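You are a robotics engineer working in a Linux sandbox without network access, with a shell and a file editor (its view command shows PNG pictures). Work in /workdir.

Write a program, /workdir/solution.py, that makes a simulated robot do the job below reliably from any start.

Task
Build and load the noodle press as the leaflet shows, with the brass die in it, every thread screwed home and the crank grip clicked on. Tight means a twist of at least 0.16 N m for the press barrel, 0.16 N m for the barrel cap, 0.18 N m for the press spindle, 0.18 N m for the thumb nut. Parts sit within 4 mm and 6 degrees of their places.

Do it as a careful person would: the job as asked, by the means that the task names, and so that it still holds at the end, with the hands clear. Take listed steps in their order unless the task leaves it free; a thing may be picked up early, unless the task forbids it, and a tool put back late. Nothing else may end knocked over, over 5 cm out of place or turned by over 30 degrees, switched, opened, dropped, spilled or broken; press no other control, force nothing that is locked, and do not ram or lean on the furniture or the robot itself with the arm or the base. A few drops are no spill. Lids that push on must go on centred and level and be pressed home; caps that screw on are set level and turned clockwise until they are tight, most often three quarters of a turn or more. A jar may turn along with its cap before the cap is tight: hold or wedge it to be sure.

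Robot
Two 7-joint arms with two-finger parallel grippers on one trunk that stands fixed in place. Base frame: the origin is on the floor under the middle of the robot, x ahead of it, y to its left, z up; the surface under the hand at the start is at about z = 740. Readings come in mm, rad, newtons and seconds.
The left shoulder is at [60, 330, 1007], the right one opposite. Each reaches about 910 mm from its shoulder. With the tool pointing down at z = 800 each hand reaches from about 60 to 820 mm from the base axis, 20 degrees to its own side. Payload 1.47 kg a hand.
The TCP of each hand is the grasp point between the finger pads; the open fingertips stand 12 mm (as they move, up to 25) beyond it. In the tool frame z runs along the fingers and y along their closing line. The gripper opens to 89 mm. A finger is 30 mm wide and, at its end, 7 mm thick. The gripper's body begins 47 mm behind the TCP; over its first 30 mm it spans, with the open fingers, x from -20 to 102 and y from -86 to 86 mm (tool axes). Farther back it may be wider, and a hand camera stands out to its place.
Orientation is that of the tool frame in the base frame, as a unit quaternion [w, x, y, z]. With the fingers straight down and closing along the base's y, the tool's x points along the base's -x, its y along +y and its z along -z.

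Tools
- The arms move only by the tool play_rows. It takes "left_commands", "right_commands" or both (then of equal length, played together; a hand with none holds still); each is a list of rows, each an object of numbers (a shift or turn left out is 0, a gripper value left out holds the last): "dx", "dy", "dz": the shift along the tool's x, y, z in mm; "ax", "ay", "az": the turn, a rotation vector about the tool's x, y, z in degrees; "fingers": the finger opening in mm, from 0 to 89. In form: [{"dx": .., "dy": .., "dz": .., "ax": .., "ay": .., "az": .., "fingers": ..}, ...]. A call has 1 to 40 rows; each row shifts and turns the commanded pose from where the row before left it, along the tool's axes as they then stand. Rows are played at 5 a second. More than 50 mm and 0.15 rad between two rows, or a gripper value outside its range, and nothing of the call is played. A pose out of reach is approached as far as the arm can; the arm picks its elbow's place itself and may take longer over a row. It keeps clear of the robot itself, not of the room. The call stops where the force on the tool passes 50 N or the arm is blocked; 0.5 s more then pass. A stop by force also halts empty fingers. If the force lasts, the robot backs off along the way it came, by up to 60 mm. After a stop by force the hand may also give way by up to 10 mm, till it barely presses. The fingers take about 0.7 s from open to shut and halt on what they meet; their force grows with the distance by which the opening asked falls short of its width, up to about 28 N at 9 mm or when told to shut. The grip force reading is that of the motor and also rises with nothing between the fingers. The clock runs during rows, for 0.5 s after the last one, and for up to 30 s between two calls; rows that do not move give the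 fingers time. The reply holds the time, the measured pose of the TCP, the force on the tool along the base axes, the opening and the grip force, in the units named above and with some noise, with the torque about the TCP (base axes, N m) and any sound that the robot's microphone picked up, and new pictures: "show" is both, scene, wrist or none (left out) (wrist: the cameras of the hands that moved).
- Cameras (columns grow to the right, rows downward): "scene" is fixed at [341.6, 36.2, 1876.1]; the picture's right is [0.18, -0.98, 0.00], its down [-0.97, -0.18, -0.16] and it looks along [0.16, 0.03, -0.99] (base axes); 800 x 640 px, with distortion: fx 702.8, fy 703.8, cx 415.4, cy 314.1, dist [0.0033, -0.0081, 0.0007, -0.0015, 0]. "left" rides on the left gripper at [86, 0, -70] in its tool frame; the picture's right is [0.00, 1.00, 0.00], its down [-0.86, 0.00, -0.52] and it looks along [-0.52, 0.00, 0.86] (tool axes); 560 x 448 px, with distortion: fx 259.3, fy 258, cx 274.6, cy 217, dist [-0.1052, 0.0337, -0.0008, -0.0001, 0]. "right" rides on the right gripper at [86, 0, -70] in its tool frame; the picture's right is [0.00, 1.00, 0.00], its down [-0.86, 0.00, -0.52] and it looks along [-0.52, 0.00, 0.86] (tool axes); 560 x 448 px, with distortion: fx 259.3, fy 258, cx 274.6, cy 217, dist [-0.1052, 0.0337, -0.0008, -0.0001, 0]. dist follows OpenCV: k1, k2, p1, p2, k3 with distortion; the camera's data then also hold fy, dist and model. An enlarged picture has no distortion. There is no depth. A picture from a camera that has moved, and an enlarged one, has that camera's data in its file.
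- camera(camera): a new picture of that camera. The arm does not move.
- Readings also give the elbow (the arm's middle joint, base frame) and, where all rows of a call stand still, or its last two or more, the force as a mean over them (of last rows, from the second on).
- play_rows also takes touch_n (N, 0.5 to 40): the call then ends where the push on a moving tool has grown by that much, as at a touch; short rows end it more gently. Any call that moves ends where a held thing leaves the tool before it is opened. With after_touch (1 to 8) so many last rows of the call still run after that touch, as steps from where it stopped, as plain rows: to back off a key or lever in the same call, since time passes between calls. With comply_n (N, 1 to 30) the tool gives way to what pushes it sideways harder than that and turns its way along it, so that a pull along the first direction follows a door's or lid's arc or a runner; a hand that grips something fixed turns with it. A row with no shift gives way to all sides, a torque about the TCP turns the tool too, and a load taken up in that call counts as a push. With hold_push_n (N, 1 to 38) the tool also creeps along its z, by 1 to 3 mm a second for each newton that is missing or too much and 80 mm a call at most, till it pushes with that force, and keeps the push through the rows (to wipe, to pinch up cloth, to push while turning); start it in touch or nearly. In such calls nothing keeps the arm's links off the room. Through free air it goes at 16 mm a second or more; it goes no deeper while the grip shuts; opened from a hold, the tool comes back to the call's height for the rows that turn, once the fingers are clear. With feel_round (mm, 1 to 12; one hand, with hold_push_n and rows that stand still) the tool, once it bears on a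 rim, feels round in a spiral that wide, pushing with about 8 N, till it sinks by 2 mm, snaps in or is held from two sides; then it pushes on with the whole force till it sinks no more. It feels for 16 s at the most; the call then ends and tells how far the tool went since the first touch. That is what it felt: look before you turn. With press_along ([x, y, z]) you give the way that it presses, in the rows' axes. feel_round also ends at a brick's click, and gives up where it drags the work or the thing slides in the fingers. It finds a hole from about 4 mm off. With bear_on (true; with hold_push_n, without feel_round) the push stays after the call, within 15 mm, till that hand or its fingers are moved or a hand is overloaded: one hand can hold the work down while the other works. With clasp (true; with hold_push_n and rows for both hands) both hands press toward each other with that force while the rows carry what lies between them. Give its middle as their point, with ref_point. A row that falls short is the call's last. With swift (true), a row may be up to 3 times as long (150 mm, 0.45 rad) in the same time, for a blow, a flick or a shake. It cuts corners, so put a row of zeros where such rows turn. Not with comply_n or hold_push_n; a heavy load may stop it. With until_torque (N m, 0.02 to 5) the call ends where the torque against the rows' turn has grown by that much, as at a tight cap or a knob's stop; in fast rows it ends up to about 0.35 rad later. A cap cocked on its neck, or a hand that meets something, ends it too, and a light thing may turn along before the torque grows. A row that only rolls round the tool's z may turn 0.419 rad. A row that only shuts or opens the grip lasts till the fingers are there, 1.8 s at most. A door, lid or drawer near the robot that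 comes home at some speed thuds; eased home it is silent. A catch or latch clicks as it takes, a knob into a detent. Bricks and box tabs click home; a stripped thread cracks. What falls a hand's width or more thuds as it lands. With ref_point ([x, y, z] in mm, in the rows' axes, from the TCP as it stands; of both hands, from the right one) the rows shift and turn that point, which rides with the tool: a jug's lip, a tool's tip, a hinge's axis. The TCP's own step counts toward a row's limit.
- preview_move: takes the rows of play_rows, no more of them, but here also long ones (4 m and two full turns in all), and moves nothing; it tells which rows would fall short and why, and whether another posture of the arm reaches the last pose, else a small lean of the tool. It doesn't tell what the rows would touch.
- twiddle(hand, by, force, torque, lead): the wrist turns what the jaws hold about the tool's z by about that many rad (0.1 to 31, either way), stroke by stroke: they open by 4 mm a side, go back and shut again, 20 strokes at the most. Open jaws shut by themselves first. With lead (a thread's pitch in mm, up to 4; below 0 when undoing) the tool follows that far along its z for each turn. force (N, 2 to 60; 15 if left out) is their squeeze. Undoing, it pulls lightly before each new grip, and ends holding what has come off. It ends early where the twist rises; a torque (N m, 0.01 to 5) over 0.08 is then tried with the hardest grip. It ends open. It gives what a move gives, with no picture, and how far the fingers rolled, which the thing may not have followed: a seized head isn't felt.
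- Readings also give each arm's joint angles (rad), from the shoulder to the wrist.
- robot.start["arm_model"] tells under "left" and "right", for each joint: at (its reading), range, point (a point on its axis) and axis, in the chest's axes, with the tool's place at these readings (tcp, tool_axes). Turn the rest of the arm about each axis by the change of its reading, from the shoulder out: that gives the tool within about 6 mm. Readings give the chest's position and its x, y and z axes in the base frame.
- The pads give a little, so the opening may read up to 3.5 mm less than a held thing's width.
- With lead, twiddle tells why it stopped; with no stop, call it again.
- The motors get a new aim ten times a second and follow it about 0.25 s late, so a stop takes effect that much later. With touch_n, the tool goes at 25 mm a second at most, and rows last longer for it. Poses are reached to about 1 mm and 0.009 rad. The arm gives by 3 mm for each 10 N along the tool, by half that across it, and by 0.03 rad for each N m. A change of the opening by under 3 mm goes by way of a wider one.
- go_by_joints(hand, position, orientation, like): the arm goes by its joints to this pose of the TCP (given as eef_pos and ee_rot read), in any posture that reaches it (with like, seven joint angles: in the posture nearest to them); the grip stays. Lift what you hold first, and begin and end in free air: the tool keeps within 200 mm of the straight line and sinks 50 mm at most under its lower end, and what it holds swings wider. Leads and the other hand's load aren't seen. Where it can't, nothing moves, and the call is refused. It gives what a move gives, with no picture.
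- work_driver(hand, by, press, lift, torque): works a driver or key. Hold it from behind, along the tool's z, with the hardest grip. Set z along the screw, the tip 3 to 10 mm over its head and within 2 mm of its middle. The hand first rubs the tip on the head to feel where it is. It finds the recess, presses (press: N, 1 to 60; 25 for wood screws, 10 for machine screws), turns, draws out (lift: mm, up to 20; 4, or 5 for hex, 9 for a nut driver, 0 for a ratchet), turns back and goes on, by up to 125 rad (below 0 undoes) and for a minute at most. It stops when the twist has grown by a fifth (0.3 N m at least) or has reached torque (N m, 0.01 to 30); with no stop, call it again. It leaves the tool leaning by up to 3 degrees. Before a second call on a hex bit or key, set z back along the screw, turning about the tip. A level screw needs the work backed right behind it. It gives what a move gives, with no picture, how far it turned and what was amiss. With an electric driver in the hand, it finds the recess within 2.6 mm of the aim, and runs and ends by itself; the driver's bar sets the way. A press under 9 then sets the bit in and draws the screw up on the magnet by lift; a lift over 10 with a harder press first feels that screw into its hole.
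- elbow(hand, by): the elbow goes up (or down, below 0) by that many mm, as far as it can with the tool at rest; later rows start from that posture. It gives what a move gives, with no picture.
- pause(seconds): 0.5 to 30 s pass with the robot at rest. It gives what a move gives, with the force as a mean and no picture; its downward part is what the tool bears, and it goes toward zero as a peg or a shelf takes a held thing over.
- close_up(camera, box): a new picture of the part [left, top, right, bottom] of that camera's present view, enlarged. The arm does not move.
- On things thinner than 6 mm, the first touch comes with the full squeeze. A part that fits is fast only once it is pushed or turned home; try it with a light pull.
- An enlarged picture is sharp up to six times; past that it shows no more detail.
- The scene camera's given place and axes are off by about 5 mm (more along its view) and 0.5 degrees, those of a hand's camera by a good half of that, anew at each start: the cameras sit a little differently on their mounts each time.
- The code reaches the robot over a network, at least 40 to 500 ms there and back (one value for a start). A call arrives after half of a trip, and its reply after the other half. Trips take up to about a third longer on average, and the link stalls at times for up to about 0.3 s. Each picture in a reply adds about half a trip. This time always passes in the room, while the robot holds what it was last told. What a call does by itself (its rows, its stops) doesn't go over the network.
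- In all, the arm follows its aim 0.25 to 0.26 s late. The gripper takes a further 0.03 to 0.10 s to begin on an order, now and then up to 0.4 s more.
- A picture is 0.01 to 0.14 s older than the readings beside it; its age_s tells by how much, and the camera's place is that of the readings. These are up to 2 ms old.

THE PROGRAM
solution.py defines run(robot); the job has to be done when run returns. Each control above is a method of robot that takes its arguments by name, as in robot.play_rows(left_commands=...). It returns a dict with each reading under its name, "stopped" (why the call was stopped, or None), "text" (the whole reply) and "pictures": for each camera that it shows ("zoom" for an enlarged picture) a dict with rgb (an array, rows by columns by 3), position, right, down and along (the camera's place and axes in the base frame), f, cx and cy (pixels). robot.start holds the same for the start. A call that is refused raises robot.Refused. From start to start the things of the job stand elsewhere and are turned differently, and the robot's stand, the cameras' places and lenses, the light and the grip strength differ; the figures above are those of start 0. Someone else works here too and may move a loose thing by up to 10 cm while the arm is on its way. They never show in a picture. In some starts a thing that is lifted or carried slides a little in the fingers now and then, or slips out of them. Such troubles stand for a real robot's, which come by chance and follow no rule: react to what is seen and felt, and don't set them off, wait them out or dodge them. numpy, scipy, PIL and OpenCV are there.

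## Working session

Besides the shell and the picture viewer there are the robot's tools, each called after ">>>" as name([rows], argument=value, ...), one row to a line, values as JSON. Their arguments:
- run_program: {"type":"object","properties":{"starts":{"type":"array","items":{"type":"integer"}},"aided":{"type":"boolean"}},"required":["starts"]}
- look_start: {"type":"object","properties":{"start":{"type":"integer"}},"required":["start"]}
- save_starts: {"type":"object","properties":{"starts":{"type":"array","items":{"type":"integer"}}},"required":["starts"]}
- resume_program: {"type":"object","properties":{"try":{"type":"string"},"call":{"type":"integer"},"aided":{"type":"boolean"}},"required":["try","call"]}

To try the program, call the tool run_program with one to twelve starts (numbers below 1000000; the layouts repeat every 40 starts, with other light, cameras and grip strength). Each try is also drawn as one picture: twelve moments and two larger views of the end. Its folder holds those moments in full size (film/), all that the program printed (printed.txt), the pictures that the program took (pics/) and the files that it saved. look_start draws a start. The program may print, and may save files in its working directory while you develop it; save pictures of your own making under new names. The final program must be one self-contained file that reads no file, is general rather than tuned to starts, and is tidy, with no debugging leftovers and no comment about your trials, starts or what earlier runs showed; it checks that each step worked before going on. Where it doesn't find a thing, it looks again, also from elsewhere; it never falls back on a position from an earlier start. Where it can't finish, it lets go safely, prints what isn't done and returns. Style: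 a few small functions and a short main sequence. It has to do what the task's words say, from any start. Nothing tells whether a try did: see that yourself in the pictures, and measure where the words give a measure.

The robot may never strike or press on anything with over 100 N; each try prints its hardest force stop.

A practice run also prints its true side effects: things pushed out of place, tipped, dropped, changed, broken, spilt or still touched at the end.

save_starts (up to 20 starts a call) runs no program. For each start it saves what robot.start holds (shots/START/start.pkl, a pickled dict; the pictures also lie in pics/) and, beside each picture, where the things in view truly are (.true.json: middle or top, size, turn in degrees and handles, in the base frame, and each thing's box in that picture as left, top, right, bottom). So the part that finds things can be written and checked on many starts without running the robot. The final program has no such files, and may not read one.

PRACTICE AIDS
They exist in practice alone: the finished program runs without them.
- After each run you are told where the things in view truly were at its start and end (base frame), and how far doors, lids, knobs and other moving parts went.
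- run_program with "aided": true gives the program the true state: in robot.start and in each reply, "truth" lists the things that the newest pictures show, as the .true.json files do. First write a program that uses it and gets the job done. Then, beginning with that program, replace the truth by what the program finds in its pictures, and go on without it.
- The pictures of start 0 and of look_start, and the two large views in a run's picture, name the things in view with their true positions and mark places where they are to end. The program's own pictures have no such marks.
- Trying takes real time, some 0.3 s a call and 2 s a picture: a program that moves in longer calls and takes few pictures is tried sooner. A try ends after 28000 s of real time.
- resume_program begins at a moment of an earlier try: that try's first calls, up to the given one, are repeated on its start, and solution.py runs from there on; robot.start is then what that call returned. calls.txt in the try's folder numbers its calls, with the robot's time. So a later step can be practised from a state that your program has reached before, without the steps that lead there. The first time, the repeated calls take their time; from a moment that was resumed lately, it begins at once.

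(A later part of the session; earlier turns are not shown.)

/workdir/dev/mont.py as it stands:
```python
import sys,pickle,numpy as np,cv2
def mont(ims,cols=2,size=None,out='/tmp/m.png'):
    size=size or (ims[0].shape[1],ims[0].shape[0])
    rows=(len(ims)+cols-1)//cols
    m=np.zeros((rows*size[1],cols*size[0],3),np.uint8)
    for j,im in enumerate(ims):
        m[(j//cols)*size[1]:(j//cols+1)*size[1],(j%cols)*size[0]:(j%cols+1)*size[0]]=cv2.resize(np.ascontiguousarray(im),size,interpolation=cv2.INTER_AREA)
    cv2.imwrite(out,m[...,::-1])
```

```bash
cd /workdir; ls; ls src dev runs; wc -l src/*.py; cat dev/build.sh; cat src/a_head.py src/b_shapes.py
```

```text
dev
pics
runs
shots
solution.py
src
start0
dev:
build.sh
cam7.npy
cam7left.npy
cam7right.npy
colstat.py
core.py
data.py
e1.py
e2.py
explib.py
meas.py
meas2.py
meas3.py
meas4.py
meas5.py
mont.py
mount7.npy
show.py
tcal.py
tdet.py
vcol.py

runs:
002_start7
003_start7
004_start7
005_start7
006_start7
007_start7
008_start7
009_start7
010_start7
011_start7
012_start7
013_start7
014_start0

src:
a_head.py
b_shapes.py
c_vision.py
d_arm.py
e_plan.py
   88 src/a_head.py
   33 src/b_shapes.py
  219 src/c_vision.py
  188 src/d_arm.py
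   96 src/e_plan.py
  624 total
#!/bin/bash
# build.sh [extra files]: concatenates src/*.py into dev/core.py and solution.py (+ extras)
cd /workdir; cat src/[a-z]_*.py > dev/core.py; cat dev/core.py "$@" > solution.py
"""Builds and loads the noodle press. Lengths are in mm, angles in degrees, forces in N."""
import functools
import heapq
import itertools
from dataclasses import dataclass

import cv2
import numpy as np
from scipy.ndimage import gaussian_filter1d, map_coordinates, zoom
from scipy.optimize import least_squares
from scipy.spatial.transform import Rotation

TABLE, BOARD = 740.0, 760.0
UP = np.array([0.0, 0.0, 1.0])


class Trouble(Exception):
    """A step did not work as it should."""


# ---------------------------------------------------------------- geometry

def frame(place=(0, 0, 0), yaw=0.0, pitch=0.0, roll=0.0):
    """The 4 x 4 pose with this place and these turns about z, y and x."""
    pose = np.eye(4)
    pose[:3, :3] = Rotation.from_euler("ZYX", [yaw, pitch, roll], degrees=True).as_matrix()
    pose[:3, 3] = place
    return pose


def twist(motion):
    """The pose for a small motion: three shifts, then a rotation vector."""
    pose = frame(motion[:3])
    pose[:3, :3] = Rotation.from_rotvec(motion[3:], degrees=True).as_matrix()
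    return pose


def turned(pose, angle):
    """The pose turned about the vertical through its own place."""
    return frame(pose[:3, 3], angle) @ frame(-pose[:3, 3]) @ pose


def apply(pose, points):
    return np.asarray(points, float) @ pose[:3, :3].T + pose[:3, 3]


def heading(vector):
    return np.degrees(np.arctan2(vector[1], vector[0]))


def wrap(angle):
    return (angle + 180) % 360 - 180


def length(vectors):
    return np.linalg.norm(vectors, axis=-1)


# A shape is a list of convex pieces, each a colour and its corner points.

def ring(radius, z, x=0.0, y=0.0):
    turn = np.linspace(0, 2 * np.pi, 48, endpoint=False)
    return np.c_[x + radius * np.cos(turn), y + radius * np.sin(turn), np.full(48, z)]


def disc(colour, radius, z, x=0.0, y=0.0):
    return [(colour, ring(radius, z, x, y))]


def drum(colour, radius, low, high, top=None, bevel=0.0, x=0.0):
    side = np.vstack([ring(radius - bevel, low, x), ring(radius, low + bevel, x),
                      ring(radius, high - bevel, x), ring(radius - bevel, high, x)])
    return (disc(colour, radius - bevel, low, x) + [(colour, side)]
            + disc(top or colour, radius - bevel, high, x))


def block(colour, xs, ys, zs):
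    return [(colour, np.array(list(itertools.product(xs, ys, zs)), float))]


def moved(shape, pose):
    return [(colour, apply(pose, points)) for colour, points in shape]


def points_of(shape):
    return np.vstack([points for _, points in shape])


# ---------------------------------------------------------------- the things

SHAPES = {
    "slotted die": drum("grey", 26, 0, 14, "slotted", 0.5),
    "coarse die": drum("black", 26, 0, 14, bevel=0.5),
    "fine die": drum("brass", 26, 0, 14, bevel=0.5),
    "catch bowl": [("blue", np.vstack([ring(32, 0), ring(47, 20), ring(52.5, 46)]))]
                  + disc("grey", 50.5, 46),
    "press barrel": drum("mirror", 34.5, 0, 17, "steel") + drum("mirror", 26.7, 17, 105, "steel")[1:]
                    + disc("steel", 24.5, 105.1),
    "rice dough": drum("grey", 22.5, 0, 58, "plain", 3),
    "press piston": drum("red", 23.5, 0, 11, bevel=0.5) + drum("red", 8, 11, 31, bevel=0.5)[1:],
    "barrel cap": drum("mirror", 30.5, 0, 16.3, "grey", 0.5) + drum("grey", 12, 16.3, 28)[1:]
                  + disc("hole", 6.35, 28.1),
    "press spindle": drum("steel", 6, 0, 61.5) + drum("brass", 13, 61.5, 80)
                     + drum("steel", 5.4, 80, 89)[1:] + drum("steel", 4, 89, 107, bevel=0.7)[1:],
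    "press crank": block("red", (10, 63), (-7, 7), (2, 10)) + drum("red", 11, 0, 12)
                   + disc("hole", 5.5, 12.1) + drum("red", 9, 0, 12, x=70)
                   + drum("steel", 4, 12, 39, bevel=1.2, x=70)[1:],
    "thumb nut": drum("brass", 15, 0, 15, bevel=0.5) + disc("hole", 4.2, 15.1),
    "crank grip": [("beech", np.vstack([ring(8.8, 0), ring(11.4, 14), ring(11.4, 30), ring(8, 42)]))]
                  + disc("beech", 8, 42),
    "saucer": drum("green", 46, 0, 14),
    "stand": block("wood", (-68, 68), (-148, 148), (-20, 0))
             + [("grey", np.vstack([ring(36, 85), ring(12, 85, y=69), ring(12, 85, y=-69)]))]
             + disc("mirror", 30, 91.6),
}
IN_RACK = {"press spindle": frame((44.6, 0, 6)), "crank grip": frame((-40.5, 0, 30))}
SHAPES["rack"] = (block("wood", (-70, 70), (-25, 25), (0, 30))
                  + moved(SHAPES["press spindle"][3:], IN_RACK["press spindle"])
                  + moved(SHAPES["crank grip"], IN_RACK["crank grip"]))
```

```bash
cd /workdir; cat src/c_vision.py
```

```text
# ---------------------------------------------------------------- seeing

def first(items):
    return items[0]


def round_brush(radius):
    return cv2.getStructuringElement(cv2.MORPH_ELLIPSE, (2 * radius + 1,) * 2)


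def table_colour(picture):
    rgb = picture["rgb"][::3, ::3].reshape(-1, 3) + 4.0
    return np.median(rgb[(rgb[:, 1] > np.maximum(rgb[:, 0], 40)) & (rgb[:, 1] > 1.1 * rgb[:, 2])], 0)


def sort_colours(rgb, table):
    """Masks by colour name, and the brightness; both are judged against the table's colour."""
    red, light, blue = np.moveaxis(np.log((np.maximum(rgb, 0) + 4) / table), -1, 0)
    red, blue = red - light, blue - light
    black = (light < -1.05) & (red < 0.4)
    grey = (red > -0.03) & (red < 0.28) & (red + blue > 0.12) & ~black
    brass = (blue < -0.5) & (red > 0.1) & (red < 0.3 - 0.12 * blue) & ~black
    scarlet = red > 0.7 - 0.15 * blue
    masks = dict(
        table=(abs(red) < 0.08) & (blue > -0.6) & (blue < 0.12) & ~grey & ~black,
        wood=(red > 0.35) & (blue < -0.2) & ~brass & ~scarlet,
        beech=(red > 0.25) & (red < 0.58) & (blue < -0.15) & (light > -0.45) & ~brass,
        blue=(blue > 0.2) & (red < 0.05), green=(red < -0.25) & (blue < 0),
        grey=grey, black=black, steel=grey | black, brass=brass, red=scarlet)
    return masks, np.float32(np.nan_to_num(light))


class View:
    """A picture with its camera's pose; `mount` corrects that pose in the camera's own axes."""

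    def __init__(self, picture, mount=np.eye(4), hand=(), table=None):
        self.picture, self.hand = picture, hand
        self.table = table_colour(picture) if table is None else table
        self.given = frame(picture["position"])
        self.given[:3, :3] = np.transpose([picture[k] for k in ("right", "down", "along")])
        self.pose = self.given @ mount

    def pixels(self, points):
        lens = self.picture
        local = apply(np.linalg.inv(self.pose), points)
        depth = np.maximum(local[..., 2], 0.5 * length(local[..., :2]) + 1e-6)
        x, y = local[..., 0] / depth, local[..., 1] / depth
        k1, k2, p1, p2, k3 = lens.get("dist", np.zeros(5))
        r2 = x * x + y * y
        scale = 1 + r2 * (k1 + r2 * (k2 + r2 * k3))
        u = x * scale + 2 * p1 * x * y + p2 * (r2 + 2 * x * x)
        v = y * scale + 2 * p2 * x * y + p1 * (r2 + 2 * y * y)
        return np.stack([lens["f"] * u + lens["cx"], lens.get("fy", lens["f"]) * v + lens["cy"]], -1)

    def paint(self, shape, project=None, size=None):
        """A picture of the shape's piece numbers; -1 is the background."""
        canvas = np.full(size or self.picture["rgb"].shape[:2], -1, np.int16)
        distance = [length(points.mean(0) - self.pose[:3, 3]) for _, points in shape]
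        for i in np.argsort(distance)[::-1]:
            corners = np.clip((project or self.pixels)(shape[i][1]), -3000, 3000)
            cv2.fillConvexPoly(canvas, cv2.convexHull(np.int32(corners * 16)), int(i), shift=4)
        return canvas

    def covered(self):
        """The pixels that the camera's own hand hides."""
        return cv2.dilate(np.uint8(self.paint(self.hand) >= 0), round_brush(int(self.picture["f"] / 100))) > 0

    def edges(self, shape):
        """Points on the pieces' visible outlines, their normals, and the colours inside and outside."""
        pieces, found = self.paint(shape), []
        for i, (_, corners) in enumerate(shape):
            hull = cv2.convexHull(np.float32(self.pixels(corners)), returnPoints=False)[:, 0]
            loop = corners[np.append(hull, hull[0])]
            run = np.append(0, np.cumsum(length(np.diff(self.pixels(loop), axis=0))))
            steps = np.linspace(0, run[-1], max(12, int(run[-1] / 4)), endpoint=False)
            points = np.transpose([np.interp(steps, run, axis) for axis in loop.T])
            spots = self.pixels(points)
            normals = (np.roll(spots, -1, 0) - np.roll(spots, 1, 0))[:, ::-1] * (1, -1)
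            normals /= length(normals)[:, None] + 1e-9
            inside, outside = (map_coordinates(pieces, (spots + by * normals).T[::-1], order=0, cval=-1)
                               for by in (-1.5, 2.5))
            shown = (inside == i) & ~map_coordinates(self.covered, spots.T[::-1], order=0)
            found.append([values[shown] for values in (points, normals, inside, outside)])
        points, normals, inside, outside = map(np.concatenate, zip(*found))
        names = np.array([colour for colour, _ in shape] + [""])
        return points, normals, names[inside], names[outside]

    def evidence(self, points, normals, inside, outside, reach):
        """Along each normal: offsets in pixels, and how clear an edge of the right colours lies at each."""
        offsets = np.arange(-2 * reach, 2 * reach + 1) / 2
        where = np.float32(self.pixels(points)[:, None] + offsets[:, None] * normals[:, None])
        smooth = cv2.GaussianBlur(np.float32(self.picture["rgb"]), (0, 0), 0.7)
        lines = cv2.remap(smooth, where, None, cv2.INTER_CUBIC, borderMode=cv2.BORDER_REPLICATE)
        slope = length(gaussian_filter1d(lines, 1.5, axis=1, order=1))
        peaks = (slope > np.roll(slope, 1, 1)) & (slope >= np.roll(slope, -1, 1))
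        peaks = peaks * slope ** 2 / (slope ** 2 + 2.0 ** 2)
        for colour, mask in sort_colours(lines, self.table)[0].items():
            inner, outer = (inside == colour)[:, None], (outside == colour)[:, None]
            agrees = (np.roll(mask, 5, 1) == inner) & (np.roll(mask, -5, 1) == outer)
            peaks = np.where((inner | outer) & ~agrees, 0.4 * peaks, peaks)
        return offsets, peaks

    def refine(self, shape, pose, spans, pivot=None):
        """Fits the shape's outlines to the picture's edges: (share of them found, pose).

        `spans` tells how far it may shift along and turn about the axes of the frame `pivot`."""
        pivot = frame(pose[:3, 3]) if pivot is None else pivot
        free = np.diag(np.array(spans, float))[np.flatnonzero(spans)]
        count = min(41, int(5000 ** (1 / len(free))) | 1)
        trials = np.array(list(itertools.product(np.linspace(-1, 1, count), repeat=len(free))))

        def motion(amounts):
            return pivot @ twist(amounts @ free) @ np.linalg.inv(pivot)

        for coarse in (True, False):
            points, normals, *colours = self.edges(moved(shape, pose))
            if len(points) < 10:
                return 0.0, pose
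            scale = self.picture["f"] / length(points - self.pose[:3, 3]).mean()
            shifts = [self.pixels(apply(motion(0.1 * unit), points)) - self.pixels(points) for unit in np.eye(len(free))]
            slopes = 10 * (shifts * normals).sum(-1).T
            offsets, edges = self.evidence(points, normals, *colours, int(abs(slopes).sum(1).max() + scale + 5))
            amounts = np.zeros(len(free))
            if coarse:
                blurred = gaussian_filter1d(edges, max(2, 0.8 * scale, 2 * abs(slopes).max() / count), axis=1)
                cells = np.int32(2 * (trials @ slopes.T - offsets[0]) + 0.5)
                amounts = trials[blurred[np.arange(len(points)), cells].sum(1).argmax()]
            for width in np.maximum(0.8, scale * np.repeat([0.6, 0.4], 5)):
                pull = edges * np.exp(-0.5 * ((offsets - (slopes @ amounts)[:, None]) / width) ** 2)
                weights, aims = pull.max(1), pull @ offsets / (pull.sum(1) + 1e-9)
                stiffness = (slopes.T * weights) @ slopes + 10 * width ** 2 * np.eye(len(free))
                amounts = np.linalg.solve(stiffness, (slopes.T * weights) @ aims)
            pose = motion(amounts) @ pose
        return weights.mean(), pose


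class Plan:
    """A view redrawn as a map of the table and sorted into colours."""
    AREA, CELL = np.array([[190, -700], [1080, 700]]), 1.5

    def __init__(self, view):
        self.view = view
        cells = np.meshgrid(*[np.arange(*span, self.CELL) for span in self.AREA.T])
        where = np.float32(view.pixels(np.dstack([*cells, np.full_like(cells[0], TABLE)])))
        rgb = np.where(view.covered[..., None], np.nan, np.float32(view.picture["rgb"]))
        rgb = cv2.remap(rgb, where, None, cv2.INTER_LINEAR, borderValue=(np.nan,) * 3)
        masks, light = sort_colours(rgb, view.table)
        self.colours = {name: np.uint8(mask) for name, mask in masks.items()}
        small, white = round_brush(2), masks["grey"] & (light > 0)
        inside = cv2.erode(cv2.morphologyEx(self.colours["grey"], cv2.MORPH_CLOSE, small), small)
        marked = cv2.dilate((cv2.morphologyEx(light, cv2.MORPH_BLACKHAT, small) > 0.16) & inside, round_brush(6))
        self.colours.update(
            slotted=marked & (white | inside), plain=white & (1 - marked), seen=np.uint8(rgb[..., 0] >= 0),
            ground=np.uint8(masks["table"] | masks["wood"] & ~masks["beech"] | masks["green"]),
            hole=np.uint8(light < cv2.GaussianBlur(light, (0, 0), 6) - 0.15))

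    def cells(self, points):
        """Where these points appear in the map."""
        eye = self.view.pose[:3, 3]
        rays = points - eye
        places = eye[:2] + rays[..., :2] * (eye[2] - TABLE) / np.maximum(-rays[..., 2:], 20)
        return (places - self.AREA[0]) / self.CELL

    def slide(self, shape, pose, reach):
        """Slides the shape by up to `reach` to where its colours match best: (score up to 1, pose)."""
        shape = moved(shape, pose)
        corners, eye = points_of(shape), self.view.pose[2, 3]
        gain = (eye - TABLE) / max(eye - corners[:, 2].mean(), 20) / self.CELL
        outline, margin = self.cells(corners), int(reach * gain)
        low = outline.min(0).astype(int) - 6
        size = outline.max(0).astype(int) + 7 - low
        if size.max() > 400:
            return 0.0, pose
        pieces = self.view.paint(shape, lambda points: self.cells(points) - low, tuple(size[::-1]))
        body = np.uint8(pieces >= 0)
        border = cv2.dilate(body, round_brush(5)) - cv2.dilate(body, round_brush(1))
        masks = {}
        for i, (colour, _) in enumerate(shape):
            if colour in self.colours and (pieces == i).any():
                masks[colour] = masks.get(colour, False) | (pieces == i)

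        def share(colour, mask):
            window = cv2.warpAffine(self.colours[colour], np.c_[np.eye(2), margin - low], tuple(size + 2 * margin))
            return cv2.matchTemplate(window, np.uint8(mask), cv2.TM_CCORR) / mask.sum()

        weights = {colour: mask.sum() ** 0.5 for colour, mask in masks.items()}
        score = sum(weight * share(colour, masks[colour]) for colour, weight in weights.items())
        score = score / (sum(weights.values()) + 1e-9) * (0.3 + 0.7 * share("table" if "wood" in masks else "ground", border))
        _, best, _, cell = cv2.minMaxLoc(score)
        return best, frame((*(np.array(cell) - margin) / gain, 0)) @ pose

    def search(self, shape, rests, tile=90):
        """The best matches of a shape on the table; `rests` are its possible poses at x = y = 0."""
        main = next(colour for colour, _ in shape if colour in self.colours)
        window = (int(1.5 * tile / self.CELL),) * 2
        likely = np.minimum(cv2.boxFilter(self.colours[main], cv2.CV_32F, window, normalize=False) / 50,
                            cv2.boxFilter(self.colours["ground"], cv2.CV_32F, window) / 0.25)
        found = []
        for spot in itertools.product(*[np.arange(low + tile / 2, high, tile) for low, high in self.AREA.T]):
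            poses = [frame((*spot, 0)) @ rest for rest in rests]
            middle = self.cells(apply(poses[0], points_of(shape).mean(0)))
            if map_coordinates(likely, middle[::-1, None], order=0)[0] > 1:
                found.append(max((self.slide(shape, pose, 0.6 * tile) for pose in poses), key=first))
        found = sorted(found, key=first, reverse=True)[:6]
        for turn in (8, 3) if len(rests) > 1 else (0, 0):
            found = [max((self.slide(shape, turned(pose, by), 12) for by in {-turn, 0, turn}), key=first)
                     for _, pose in found]
        return found

    def walls(self, beyond):
        """The outlines of whatever is large and stands farther out than x = `beyond`."""
        filled = cv2.morphologyEx(self.colours["seen"] & (1 - self.colours["table"]), cv2.MORPH_CLOSE, round_brush(2))
        filled[:, :int((beyond - self.AREA[0, 0]) / self.CELL)] = 0
        large = cv2.morphologyEx(filled | (1 - self.colours["seen"]), cv2.MORPH_OPEN, np.ones((80, 80), np.uint8))
        outlines, _ = cv2.findContours(filled & cv2.dilate(large & filled, round_brush(25)), cv2.RETR_EXTERNAL, cv2.CHAIN_APPROX_SIMPLE)
        return [outline[:, 0] * self.CELL + self.AREA[0] for outline in outlines]
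```

```bash
cd /workdir; cat src/d_arm.py src/e_plan.py
```

```text
# ---------------------------------------------------------------- the arms
# A stance is the vector (x, y, z, yaw, tilt, lean) of a tool. With all angles 0 its fingers point
# down and its camera lies toward +x; tilt turns it about the closing line and lifts the camera.

def tools(stances):
    """The tool poses of one or many stances."""
    flat = np.reshape(stances, (-1, 6))
    poses = np.tile(np.eye(4), (len(flat), 1, 1))
    poses[:, :3, :3] = Rotation.from_euler("ZYX", flat[:, 3:] * (1, -1, 1) + (0, 0, 180), degrees=True).as_matrix()
    poses[:, :3, 3] = flat[:, :3]
    return poses.reshape(*np.shape(stances)[:-1], 4, 4)


def holding(point, place, angles):
    """The stance with these angles that brings a point of the tool to a place."""
    return np.append(place - apply(tools((0, 0, 0, *angles)), point), angles)


def raised(stance, height):
    return stance + (0, 0, height, 0, 0, 0)


def between(start, goal, step, turn=7.0):
    """Evenly spaced stances from just after `start` up to `goal`."""
    way = goal - start
    count = int(max(length(way[:3]) / step, length(way[3:]) / turn)) + 1
    return np.linspace(start, goal, count + 1)[1:]


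def row(start, goal, share=1.0):
    """The row that leads from one tool pose to another, or that share of it."""
    step = np.linalg.inv(start) @ goal
    amounts = np.append(step[:3, 3], Rotation.from_matrix(step[:3, :3]).as_rotvec(degrees=True))
    return dict(zip(("dx", "dy", "dz", "ax", "ay", "az"), (share * amounts).tolist()))


def fingertip(opening):
    """How far the fingertips stand beyond the TCP."""
    return np.sqrt(55 ** 2 - (opening / 2 - 9) ** 2) - 29.7


def hand_shape(opening):
    """Blocks that enclose the hand, in the tool's frame."""
    tip, inner = fingertip(opening), opening / 2
    shape = (block("hand", (-29, 29), (-54, 54), (-44, -75)) + block("hand", (-40, 40), (-54, 54), (-75, -150))
             + block("hand", (-64, -35), (-22, 22), (-77, -125)) + block("hand", (40, 114), (-22, 22), (-64, -140))
             + block("hand", (-48, 48), (-48, 48), (-150, -290)))
    for side in (-1, 1):
        shape += block("hand", (-15, 15), (side * inner, side * (inner + 7)), (tip, tip - 14))
        shape += block("hand", (-15, 15), (side * inner, side * (inner + 13)), (tip - 14, tip - 40))
        links = [(inner, tip - 40), (0, -50), (inner + 16, tip - 38), (min(inner + 60, 95), tip - 78)]
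        shape += [("hand", np.array([(x, side * y, z) for x in (-18, 18) for y, z in links]))]
    return shape


@functools.cache
def hand_points(opening):
    """Points that cover the hand's surface."""
    found = []
    for _, corners in hand_shape(opening):
        box = corners.reshape(2, 2, 2, 3)
        counts = [int(length(np.diff(box, axis=i)).max() / gap) + 2 for i, gap in enumerate((11, 11, 22))]
        grid = zoom(box, (*np.divide(counts, 2), 1), order=1)
        skin = np.ones(counts, bool)
        skin[1:-1, 1:-1, 1:-1] = False
        found.append(grid[skin])
    return np.vstack(found)


class Arm:
    def __init__(self, robot, side):
        start = robot.start
        self.robot, self.side, self.sign = robot, side, 1 if side == "left" else -1
        self.shoulder = np.add(start["chest position"], start["arm_model"][side]["point"][0])
        self.parking = np.array([250, 560 * self.sign, 1080, 100 * self.sign, 0, 0], float)
        self.mount = np.eye(4)      # the correction of its camera's pose
        self.stand = None           # the stand's pose as this arm measures it
        self.load = None            # the name of the part that it holds, and that part's pose in the tool
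        self.note(start, anew=True)
        self.lens = start["pictures"][side]
        self.camera = np.linalg.inv(self.tool) @ View(self.lens).given

    def note(self, reply, anew=False):
        """Takes in the readings; `anew` if the commanded pose has become the measured one."""
        turn = Rotation.from_quat(np.roll(reply[self.side + "_ee_rot"], -1))
        self.reply, self.opening = reply, reply[self.side + "_opening"]
        self.tool = frame(reply[self.side + "_eef_pos"])
        self.tool[:3, :3] = turn.as_matrix()
        if anew:
            yaw, pitch, roll = turn.as_euler("ZYX", degrees=True)
            wrist = self.bearing(self.tool[:3, 3]) + self.sign * np.degrees(reply[self.side + "_joint angles"][6])
            self.stance = np.append(self.tool[:3, 3], (wrist + wrap(yaw - wrist), -pitch, wrap(roll - 180)))

    def bearing(self, places):
        return heading((places[..., :3] - self.shoulder).T)

    def unwound(self, stance):
        """The same stance with its yaw in the wrist's range."""
        bearing = self.bearing(stance)
        return np.array([*stance[:3], bearing + wrap(stance[3] - bearing), *stance[4:]])

    def wrists(self, stances):
        """The two centres of the wrist: on the tool's axis, and at the end of the forearm."""
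        poses = tools(stances)
        along = poses[:, :3, 2]
        outer = poses[:, :3, 3] - 247 * along
        across = np.cross(along, np.cross(outer - self.shoulder, along))
        return outer, outer - 76 * across / length(across)[:, None]

    def strain(self, stances):
        """How near these stances come to the arm's limits; over 1 is out of reach."""
        outer, inner = self.wrists(stances)
        span = length(inner - self.shoulder)
        roll = np.arccos(np.clip(((outer - inner) * tools(stances)[:, :3, 0]).sum(1) / 76, -1, 1))
        wound = np.maximum(np.degrees(roll), abs(stances[:, 3] - self.bearing(stances)))
        return max(span.max() / 638, 230 / span.min(), wound.max() / 150)

    def body(self, stances, opening, load=np.empty((0, 3))):
        """Points on the hand, its load and the forearm's underside, at all these stances."""
        poses = tools(stances)
        hand = np.vstack([hand_points(round(opening)), load]) @ poses[:, :3, :3].mT + poses[:, None, :3, 3]
        outer, inner = self.wrists(stances)
        span = length(inner - self.shoulder)[:, None]
        ahead = (inner - self.shoulder) / span
        aside = np.cross(UP, ahead) / length(ahead[:, :2])[:, None]
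        foot = (span ** 2 + 297 ** 2 - 351 ** 2) / (2 * span)
        elbow = self.shoulder + foot * ahead + np.sqrt(np.maximum(297 ** 2 - foot ** 2, 0)) * np.cross(ahead, aside)
        spine = np.vstack([np.linspace(elbow, inner, 16), np.linspace(inner, outer, 4)]) - 60 * UP
        forearm = spine + np.linspace(-80, 80, 9)[:, None, None, None] * aside
        return np.vstack([hand.reshape(-1, 3), forearm.reshape(-1, 3)])

    def play(self, rows, **options):
        """Plays rows; tells whether a touch that was asked for ended them."""
        self.note(self.robot.play_rows(**{self.side + "_commands": rows}, **options))
        reply = self.reply
        if reply["stopped"] or "hold_push_n" in options:
            self.note(self.robot.play_rows(**{self.side + "_commands": [{}]}), anew=True)
        self.heard = reply["text"]
        if self.load and ("left the tool" in self.heard or self.opening < 1):
            raise Trouble(f"the {self.load[0]} slipped out of the fingers")
        if reply["stopped"] and not options:
            raise Trouble(f"the {self.side} arm was stopped: {reply['stopped']}")
        return bool(reply["stopped"])

    def move(self, *goals, step=40.0, **options):
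        """Goes through the stances in straight legs; tells whether a touch ended it."""
        path = [self.stance]
        for goal in goals:
            path += [*between(path[-1], goal, step), goal]
        poses = tools(np.array(path))
        rows = [row(a, b) for a, b in zip(poses, poses[1:])]
        for start in range(0, len(rows), 40):
            if self.play(rows[start:start + 40], **options):
                return True
        self.stance = path[-1]
        if length(self.tool[:3, 3] - self.stance[:3]) > 15:
            self.note(self.reply, anew=True)
            raise Trouble(f"the {self.side} arm fell short")
        return False

    def settle(self, goal, point=(0, 0, 0), tolerance=0.4, step=10.0):
        """Goes to a stance nearby and corrects until this point of the tool is in its place."""
        self.move(goal, step=step)
        for _ in range(6):
            miss = apply(tools(goal), point) - apply(self.tool, point)
            if length(miss * (1, 1, 0.5)) < tolerance:
                break
            self.play([row(self.tool, tools(goal), 0.7), {}])

    def fingers(self, opening):
        self.play([{"fingers": float(min(opening, 89))}])

    def view(self, around=None):
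        """A new picture of the hand's camera: whole, or enlarged about some points."""
        if around is None:
            picture = self.robot.camera(camera=self.side)["pictures"][self.side]
        else:
            whole = View(self.lens)
            whole.pose = self.tool @ self.camera @ self.mount
            spots, limit = whole.pixels(around), np.array(self.lens["rgb"].shape[1::-1])
            size = limit * np.clip((np.ptp(spots, axis=0) / limit).max() + 0.1, 0.2, 1)
            corner = np.clip((spots.min(0) + spots.max(0) - size) / 2, 0, limit - size)
            box = [int(value) for value in (*corner, *(corner + size))]
            picture = self.robot.close_up(camera=self.side, box=box)["pictures"]["zoom"]
        shape = hand_shape(self.opening)
        return View(picture, self.mount, moved(shape[:1] + shape[5:], self.tool))


# ---------------------------------------------------------------- finding room

TRAVEL_GAP = 16                 # the room kept on the way
GAPS = (12, 8, 5, 2)            # the room that is tried for beside the hand at work


class Relief:
    """A height map of what stands on the table."""
    CORNER, SIZE, CELL = np.array([0, -900]), (900, 620), 2.0

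    def __init__(self, shape, walls, target=()):
        heights = self.drawn(shape)
        cv2.fillPoly(heights, [np.int32((wall - self.CORNER) / self.CELL) for wall in walls], 1015.0)
        own = self.drawn(target)
        self.maps = {gap: np.maximum(cv2.dilate(heights, round_brush(round(gap / self.CELL))), own) for gap in GAPS}
        brush = round_brush(round(TRAVEL_GAP / self.CELL))
        self.maps[TRAVEL_GAP] = cv2.dilate(np.maximum(heights, own), brush) + TRAVEL_GAP

    def drawn(self, shape):
        heights = np.full(self.SIZE, TABLE, np.float32)
        for _, points in sorted(shape, key=lambda piece: piece[1][:, 2].max()):
            hull = cv2.convexHull(np.int32(np.round((points[:, :2] - self.CORNER) / self.CELL)))
            cv2.fillConvexPoly(heights, hull, float(points[:, 2].max()))
        return heights

    def clear(self, points, gap=TRAVEL_GAP):
        columns, rows = np.int32((points[:, :2] - self.CORNER) / self.CELL + 0.5).T
        below = self.maps[gap][np.clip(rows, 0, self.SIZE[0] - 1), np.clip(columns, 0, self.SIZE[1] - 1)]
        return bool((points[:, 2] > below).all())


@dataclass
class Approach:
    """A stance at work, the stance above it from which the arm may travel, and how poor they are."""
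    cost: float
    arm: Arm
    stance: np.ndarray
    hover: np.ndarray


def approach(arm, relief, stance, openings, least, load=np.empty((0, 3)), sink=0.0):
    """Rates going straight down to a stance, from at least `least` above it; None if it can't be done."""
    stance = arm.unwound(stance)
    if arm.strain(np.array([raised(stance, -sink), raised(stance, least)])) > 1:
        return None
    if not relief.clear(arm.body(stance[None], min(openings)), GAPS[-1]):
        return None
    hovers = (raised(stance, least + extra) for extra in (0, 20, 40, 70, 100, 140, 190))
    hover = next((h for h in hovers if relief.clear(arm.body(h[None], max(openings), load))), None)
    if hover is None or arm.strain(hover[None]) > 1:
        return None
    points = arm.body(between(hover, stance, 25), max(openings))
    gap = next((gap for gap in GAPS if relief.clear(points, gap)), None)
    if gap is None:
        return None
    cost = (60 / gap + 0.4 * abs(stance[4]) + 0.03 * (hover[2] - stance[2])
            + 0.03 * abs(stance[3] - arm.bearing(stance)) + 40 * max(0, arm.strain(hover[None]) - 0.9))
    return Approach(cost, arm, stance, hover)


def route(arm, relief, goal, opening, load=np.empty((0, 3)), start=None):
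    """The shortest chain of straight legs to the goal that is free and in reach; None if there is none."""
    start = arm.stance if start is None else start
    stops = [start, goal]
    for end, height, inward in itertools.product((start, goal), (0, 50, 120, 200, 300), (0, 0.25)):
        stop = raised(end, height)
        stop[:2] += inward * (arm.shoulder[:2] - end[:2])
        stops.append(stop)
    for bearing, distance, z in itertools.product((-40, -10, 25), (380, 500), (950, 1120)):
        place = apply(frame(arm.shoulder, bearing * arm.sign), (distance, 0, 0))
        stops.append(np.array([*place[:2], z, *(start[3:] + goal[3:]) / 2]))

    def effort(a, b):
        return max(length((stops[a] - stops[b])[:3]), 4 * length((stops[a] - stops[b])[3:])) + 60 * (a != b)

    def free(a, b):
        way = between(stops[a], stops[b], 22)
        if a == 0 and not length((stops[b] - start)[[0, 1, 3, 4, 5]]):
            way = way[-1:]      # straight up is always a way out
        return arm.strain(way) <= max(1, arm.strain(start[None])) and all(
            relief.clear(arm.body(part, opening, load)) for part in np.array_split(way, len(way) // 8 + 1))

    queue, reached = [(0.0, 0.0, [0])], set()
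    while queue:
        _, spent, path = heapq.heappop(queue)
        if path[-1] in reached or len(path) > 1 and not free(*path[-2:]):
            continue
        if path[-1] == 1:
            return [stops[i] for i in path[1:]]
        reached.add(path[-1])
        for i in set(range(len(stops))) - reached:
            total = spent + effort(path[-1], i)
            heapq.heappush(queue, (total + effort(i, 1), total, path + [i]))
    return None
```

```bash
cd /workdir; cat dev/tcal.py dev/tdet.py dev/data.py
```

```text
from core import *
import pickle,time
from mont import mont
np.set_printoptions(precision=2,suppress=True,linewidth=200)
L={}
for r in ('004','005'): L.update({l[0]:l for l in pickle.load(open(f'../runs/{r}_start7/log.pkl','rb'))})
TC={'right':table_colour(L['rightstand0_1080'][4]),'left':table_colour(L['bowl_b'][4])}
def mk(l,mount=np.eye(4),op=89):
    T=np.eye(4);T[:3,:3]=l[3];T[:3,3]=l[2]; sh=hand_shape(op)
    return View(l[4],mount,moved(sh[:1]+sh[5:],T),TC[l[1]])
def draw(v,shape,pose,z=1):
    im=v.picture['rgb'].copy(); im[v.covered]//=2
    im=cv2.resize(im,None,fx=z,fy=z,interpolation=cv2.INTER_CUBIC)
    p,n,*_=v.edges(moved(shape,pose))
    for u in (v.pixels(p)+.5)*z-.5: cv2.circle(im,tuple(np.int32(u*16)),12,(255,0,255),-1,cv2.LINE_AA,4)
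    return im
COLLAR=drum('brass',30,85.2,91.6)[1:]+disc('mirror',26.8,91.7)
MARKS=[disc('grey',4.65,1.4,x,y) for x in(-56,56) for y in (-136,136)]+[COLLAR]
def calib(views,stand,show=False):
    S=[];ims=[]
    for v in views:
        plan=Plan(v); qs=[]; sh=[]
        for m in MARKS:
            q,P=plan.slide(m,stand,14)
            q2,P2=v.refine(m,P,(2,2,0,0,0,0)); c=m[-1][1].mean(0); qs+=[q,q2]; sh+=moved(m,P2)
            if q2>.4 and q>.2: S.append((v,c,v.pixels(apply(P2,c))))
        if show: print(np.array(qs)); ims.append(draw(v,sh,np.eye(4)))
    def res(t):
        out=[]
        for v,c,u in S:
            w=View(v.picture,twist(t[:6]),table=1); X=apply(stand@frame((t[6],t[7],0),t[8]),c)
            out.append((w.pixels(X)-u)*length(X-w.pose[:3,3])/w.picture['f'])
        return np.append(out,t[:6]*[.02,.02,.02,.2,.2,.2])
    r=least_squares(res,np.zeros(9),loss='soft_l1',f_scale=.3)
    print(len(S),r.x,'res',np.median(abs(r.fun)),abs(r.fun).max())
    if show: mont(ims,3); print(r.fun[:-6].reshape(-1,2).T)
    return twist(r.x[:6])
if __name__=='__main__':
    tags=[t for t in L if t.startswith('rightstand') and not t.endswith('_z')]
    t0=time.time(); M=calib([mk(L[t]) for t in tags],frame((515,0,760)),True); print(time.time()-t0)
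    calib([mk(L[t]) for t in tags[::2]],frame((515,0,760)))
    calib([mk(L[t]) for t in tags[1::2]],frame((515,0,760)))
    calib([mk(L[t+'_z']) for t in tags],frame((515,0,760)))
    np.save('mount7.npy',M)
import sys,time
from core import *
from data import *
from mont import mont
np.set_printoptions(precision=2,suppress=True,linewidth=200)
def rests(n):
    if n=='stand': return [frame((0,0,BOARD),y) for y in (-10,0,10)]
    if n in('rack','press crank'): return [frame((0,0,TABLE),y) for y in range(0,360,15)]
    if n in IN_RACK: return [frame((0,0,TABLE+IN_RACK[n][2,3]))]
    return [frame((0,0,TABLE))]
TN={'saucer':'dough saucer','rack':'spindle rack'}
cam=sys.argv[1]; S=eval(sys.argv[2]) if len(sys.argv)>2 else range(20)
res={}
for s in S:
    d,o=shots(s); p,T=o[cam]; L=layout(s); t0=time.time()
    plan=Plan(View(p))
    for n,sh in SHAPES.items():
        f=plan.search(sh,rests(n)); t=L.get(TN.get(n,n))
        if n=='stand':
            if 'dough saucer' not in L: continue
            c=np.array(L['dough saucer']['centre'][:2])+[25,230]
        elif t is None: continue
        else: c=np.array(t['centre'][:2])
        pos=lambda P: apply(P,[34 if n=='press crank' else 0,0,0])[:2]
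        good=max([a for a,P in f if length(pos(P)-c)<22]+[0]); bad=max([(a,tuple(pos(P).round())) for a,P in f if length(pos(P)-c)>=35]+[(0,(0,0))])
        who=min(L,key=lambda k:length(np.array(L[k]['centre'][:2])-bad[1])); who=who if length(np.array(L[who]['centre'][:2])-bad[1])<35 else '?'
        res.setdefault(n,[]).append((s,good,bad[0],who,TN.get(n,n) in T or n=='stand'))
    print(s,round(time.time()-t0,1),end='; ',flush=True)
print()
for n,v in res.items():
    print(f'{n:14}good',' '.join(f'{int(g*100):3d}'+(' ' if vis else '*') for s,g,b,w,vis in v)); print(' '*14+'bad ',' '.join(f'{int(b*100):3d} ' for s,g,b,w,vis in v), sorted(set(w for s,g,b,w,vis in v if b>.45)))
import pickle,json,glob,numpy as np
def shots(s):
    d=pickle.load(open(f'/workdir/shots/{s}/start.pkl','rb'))
    out={}
    for cam,p in d['pictures'].items():
        t=json.load(open(glob.glob(f'/workdir/shots/{s}/pics/*{cam}.true.json')[0]))
        T=[v for v in t.values() if isinstance(v,list)][0]
        out[cam]=(p,{x['name']:x for x in T})
    return d,out
def layout(s):
    d,o=shots(s); T={}
    for c in o: T.update(o[c][1])
    return T
```

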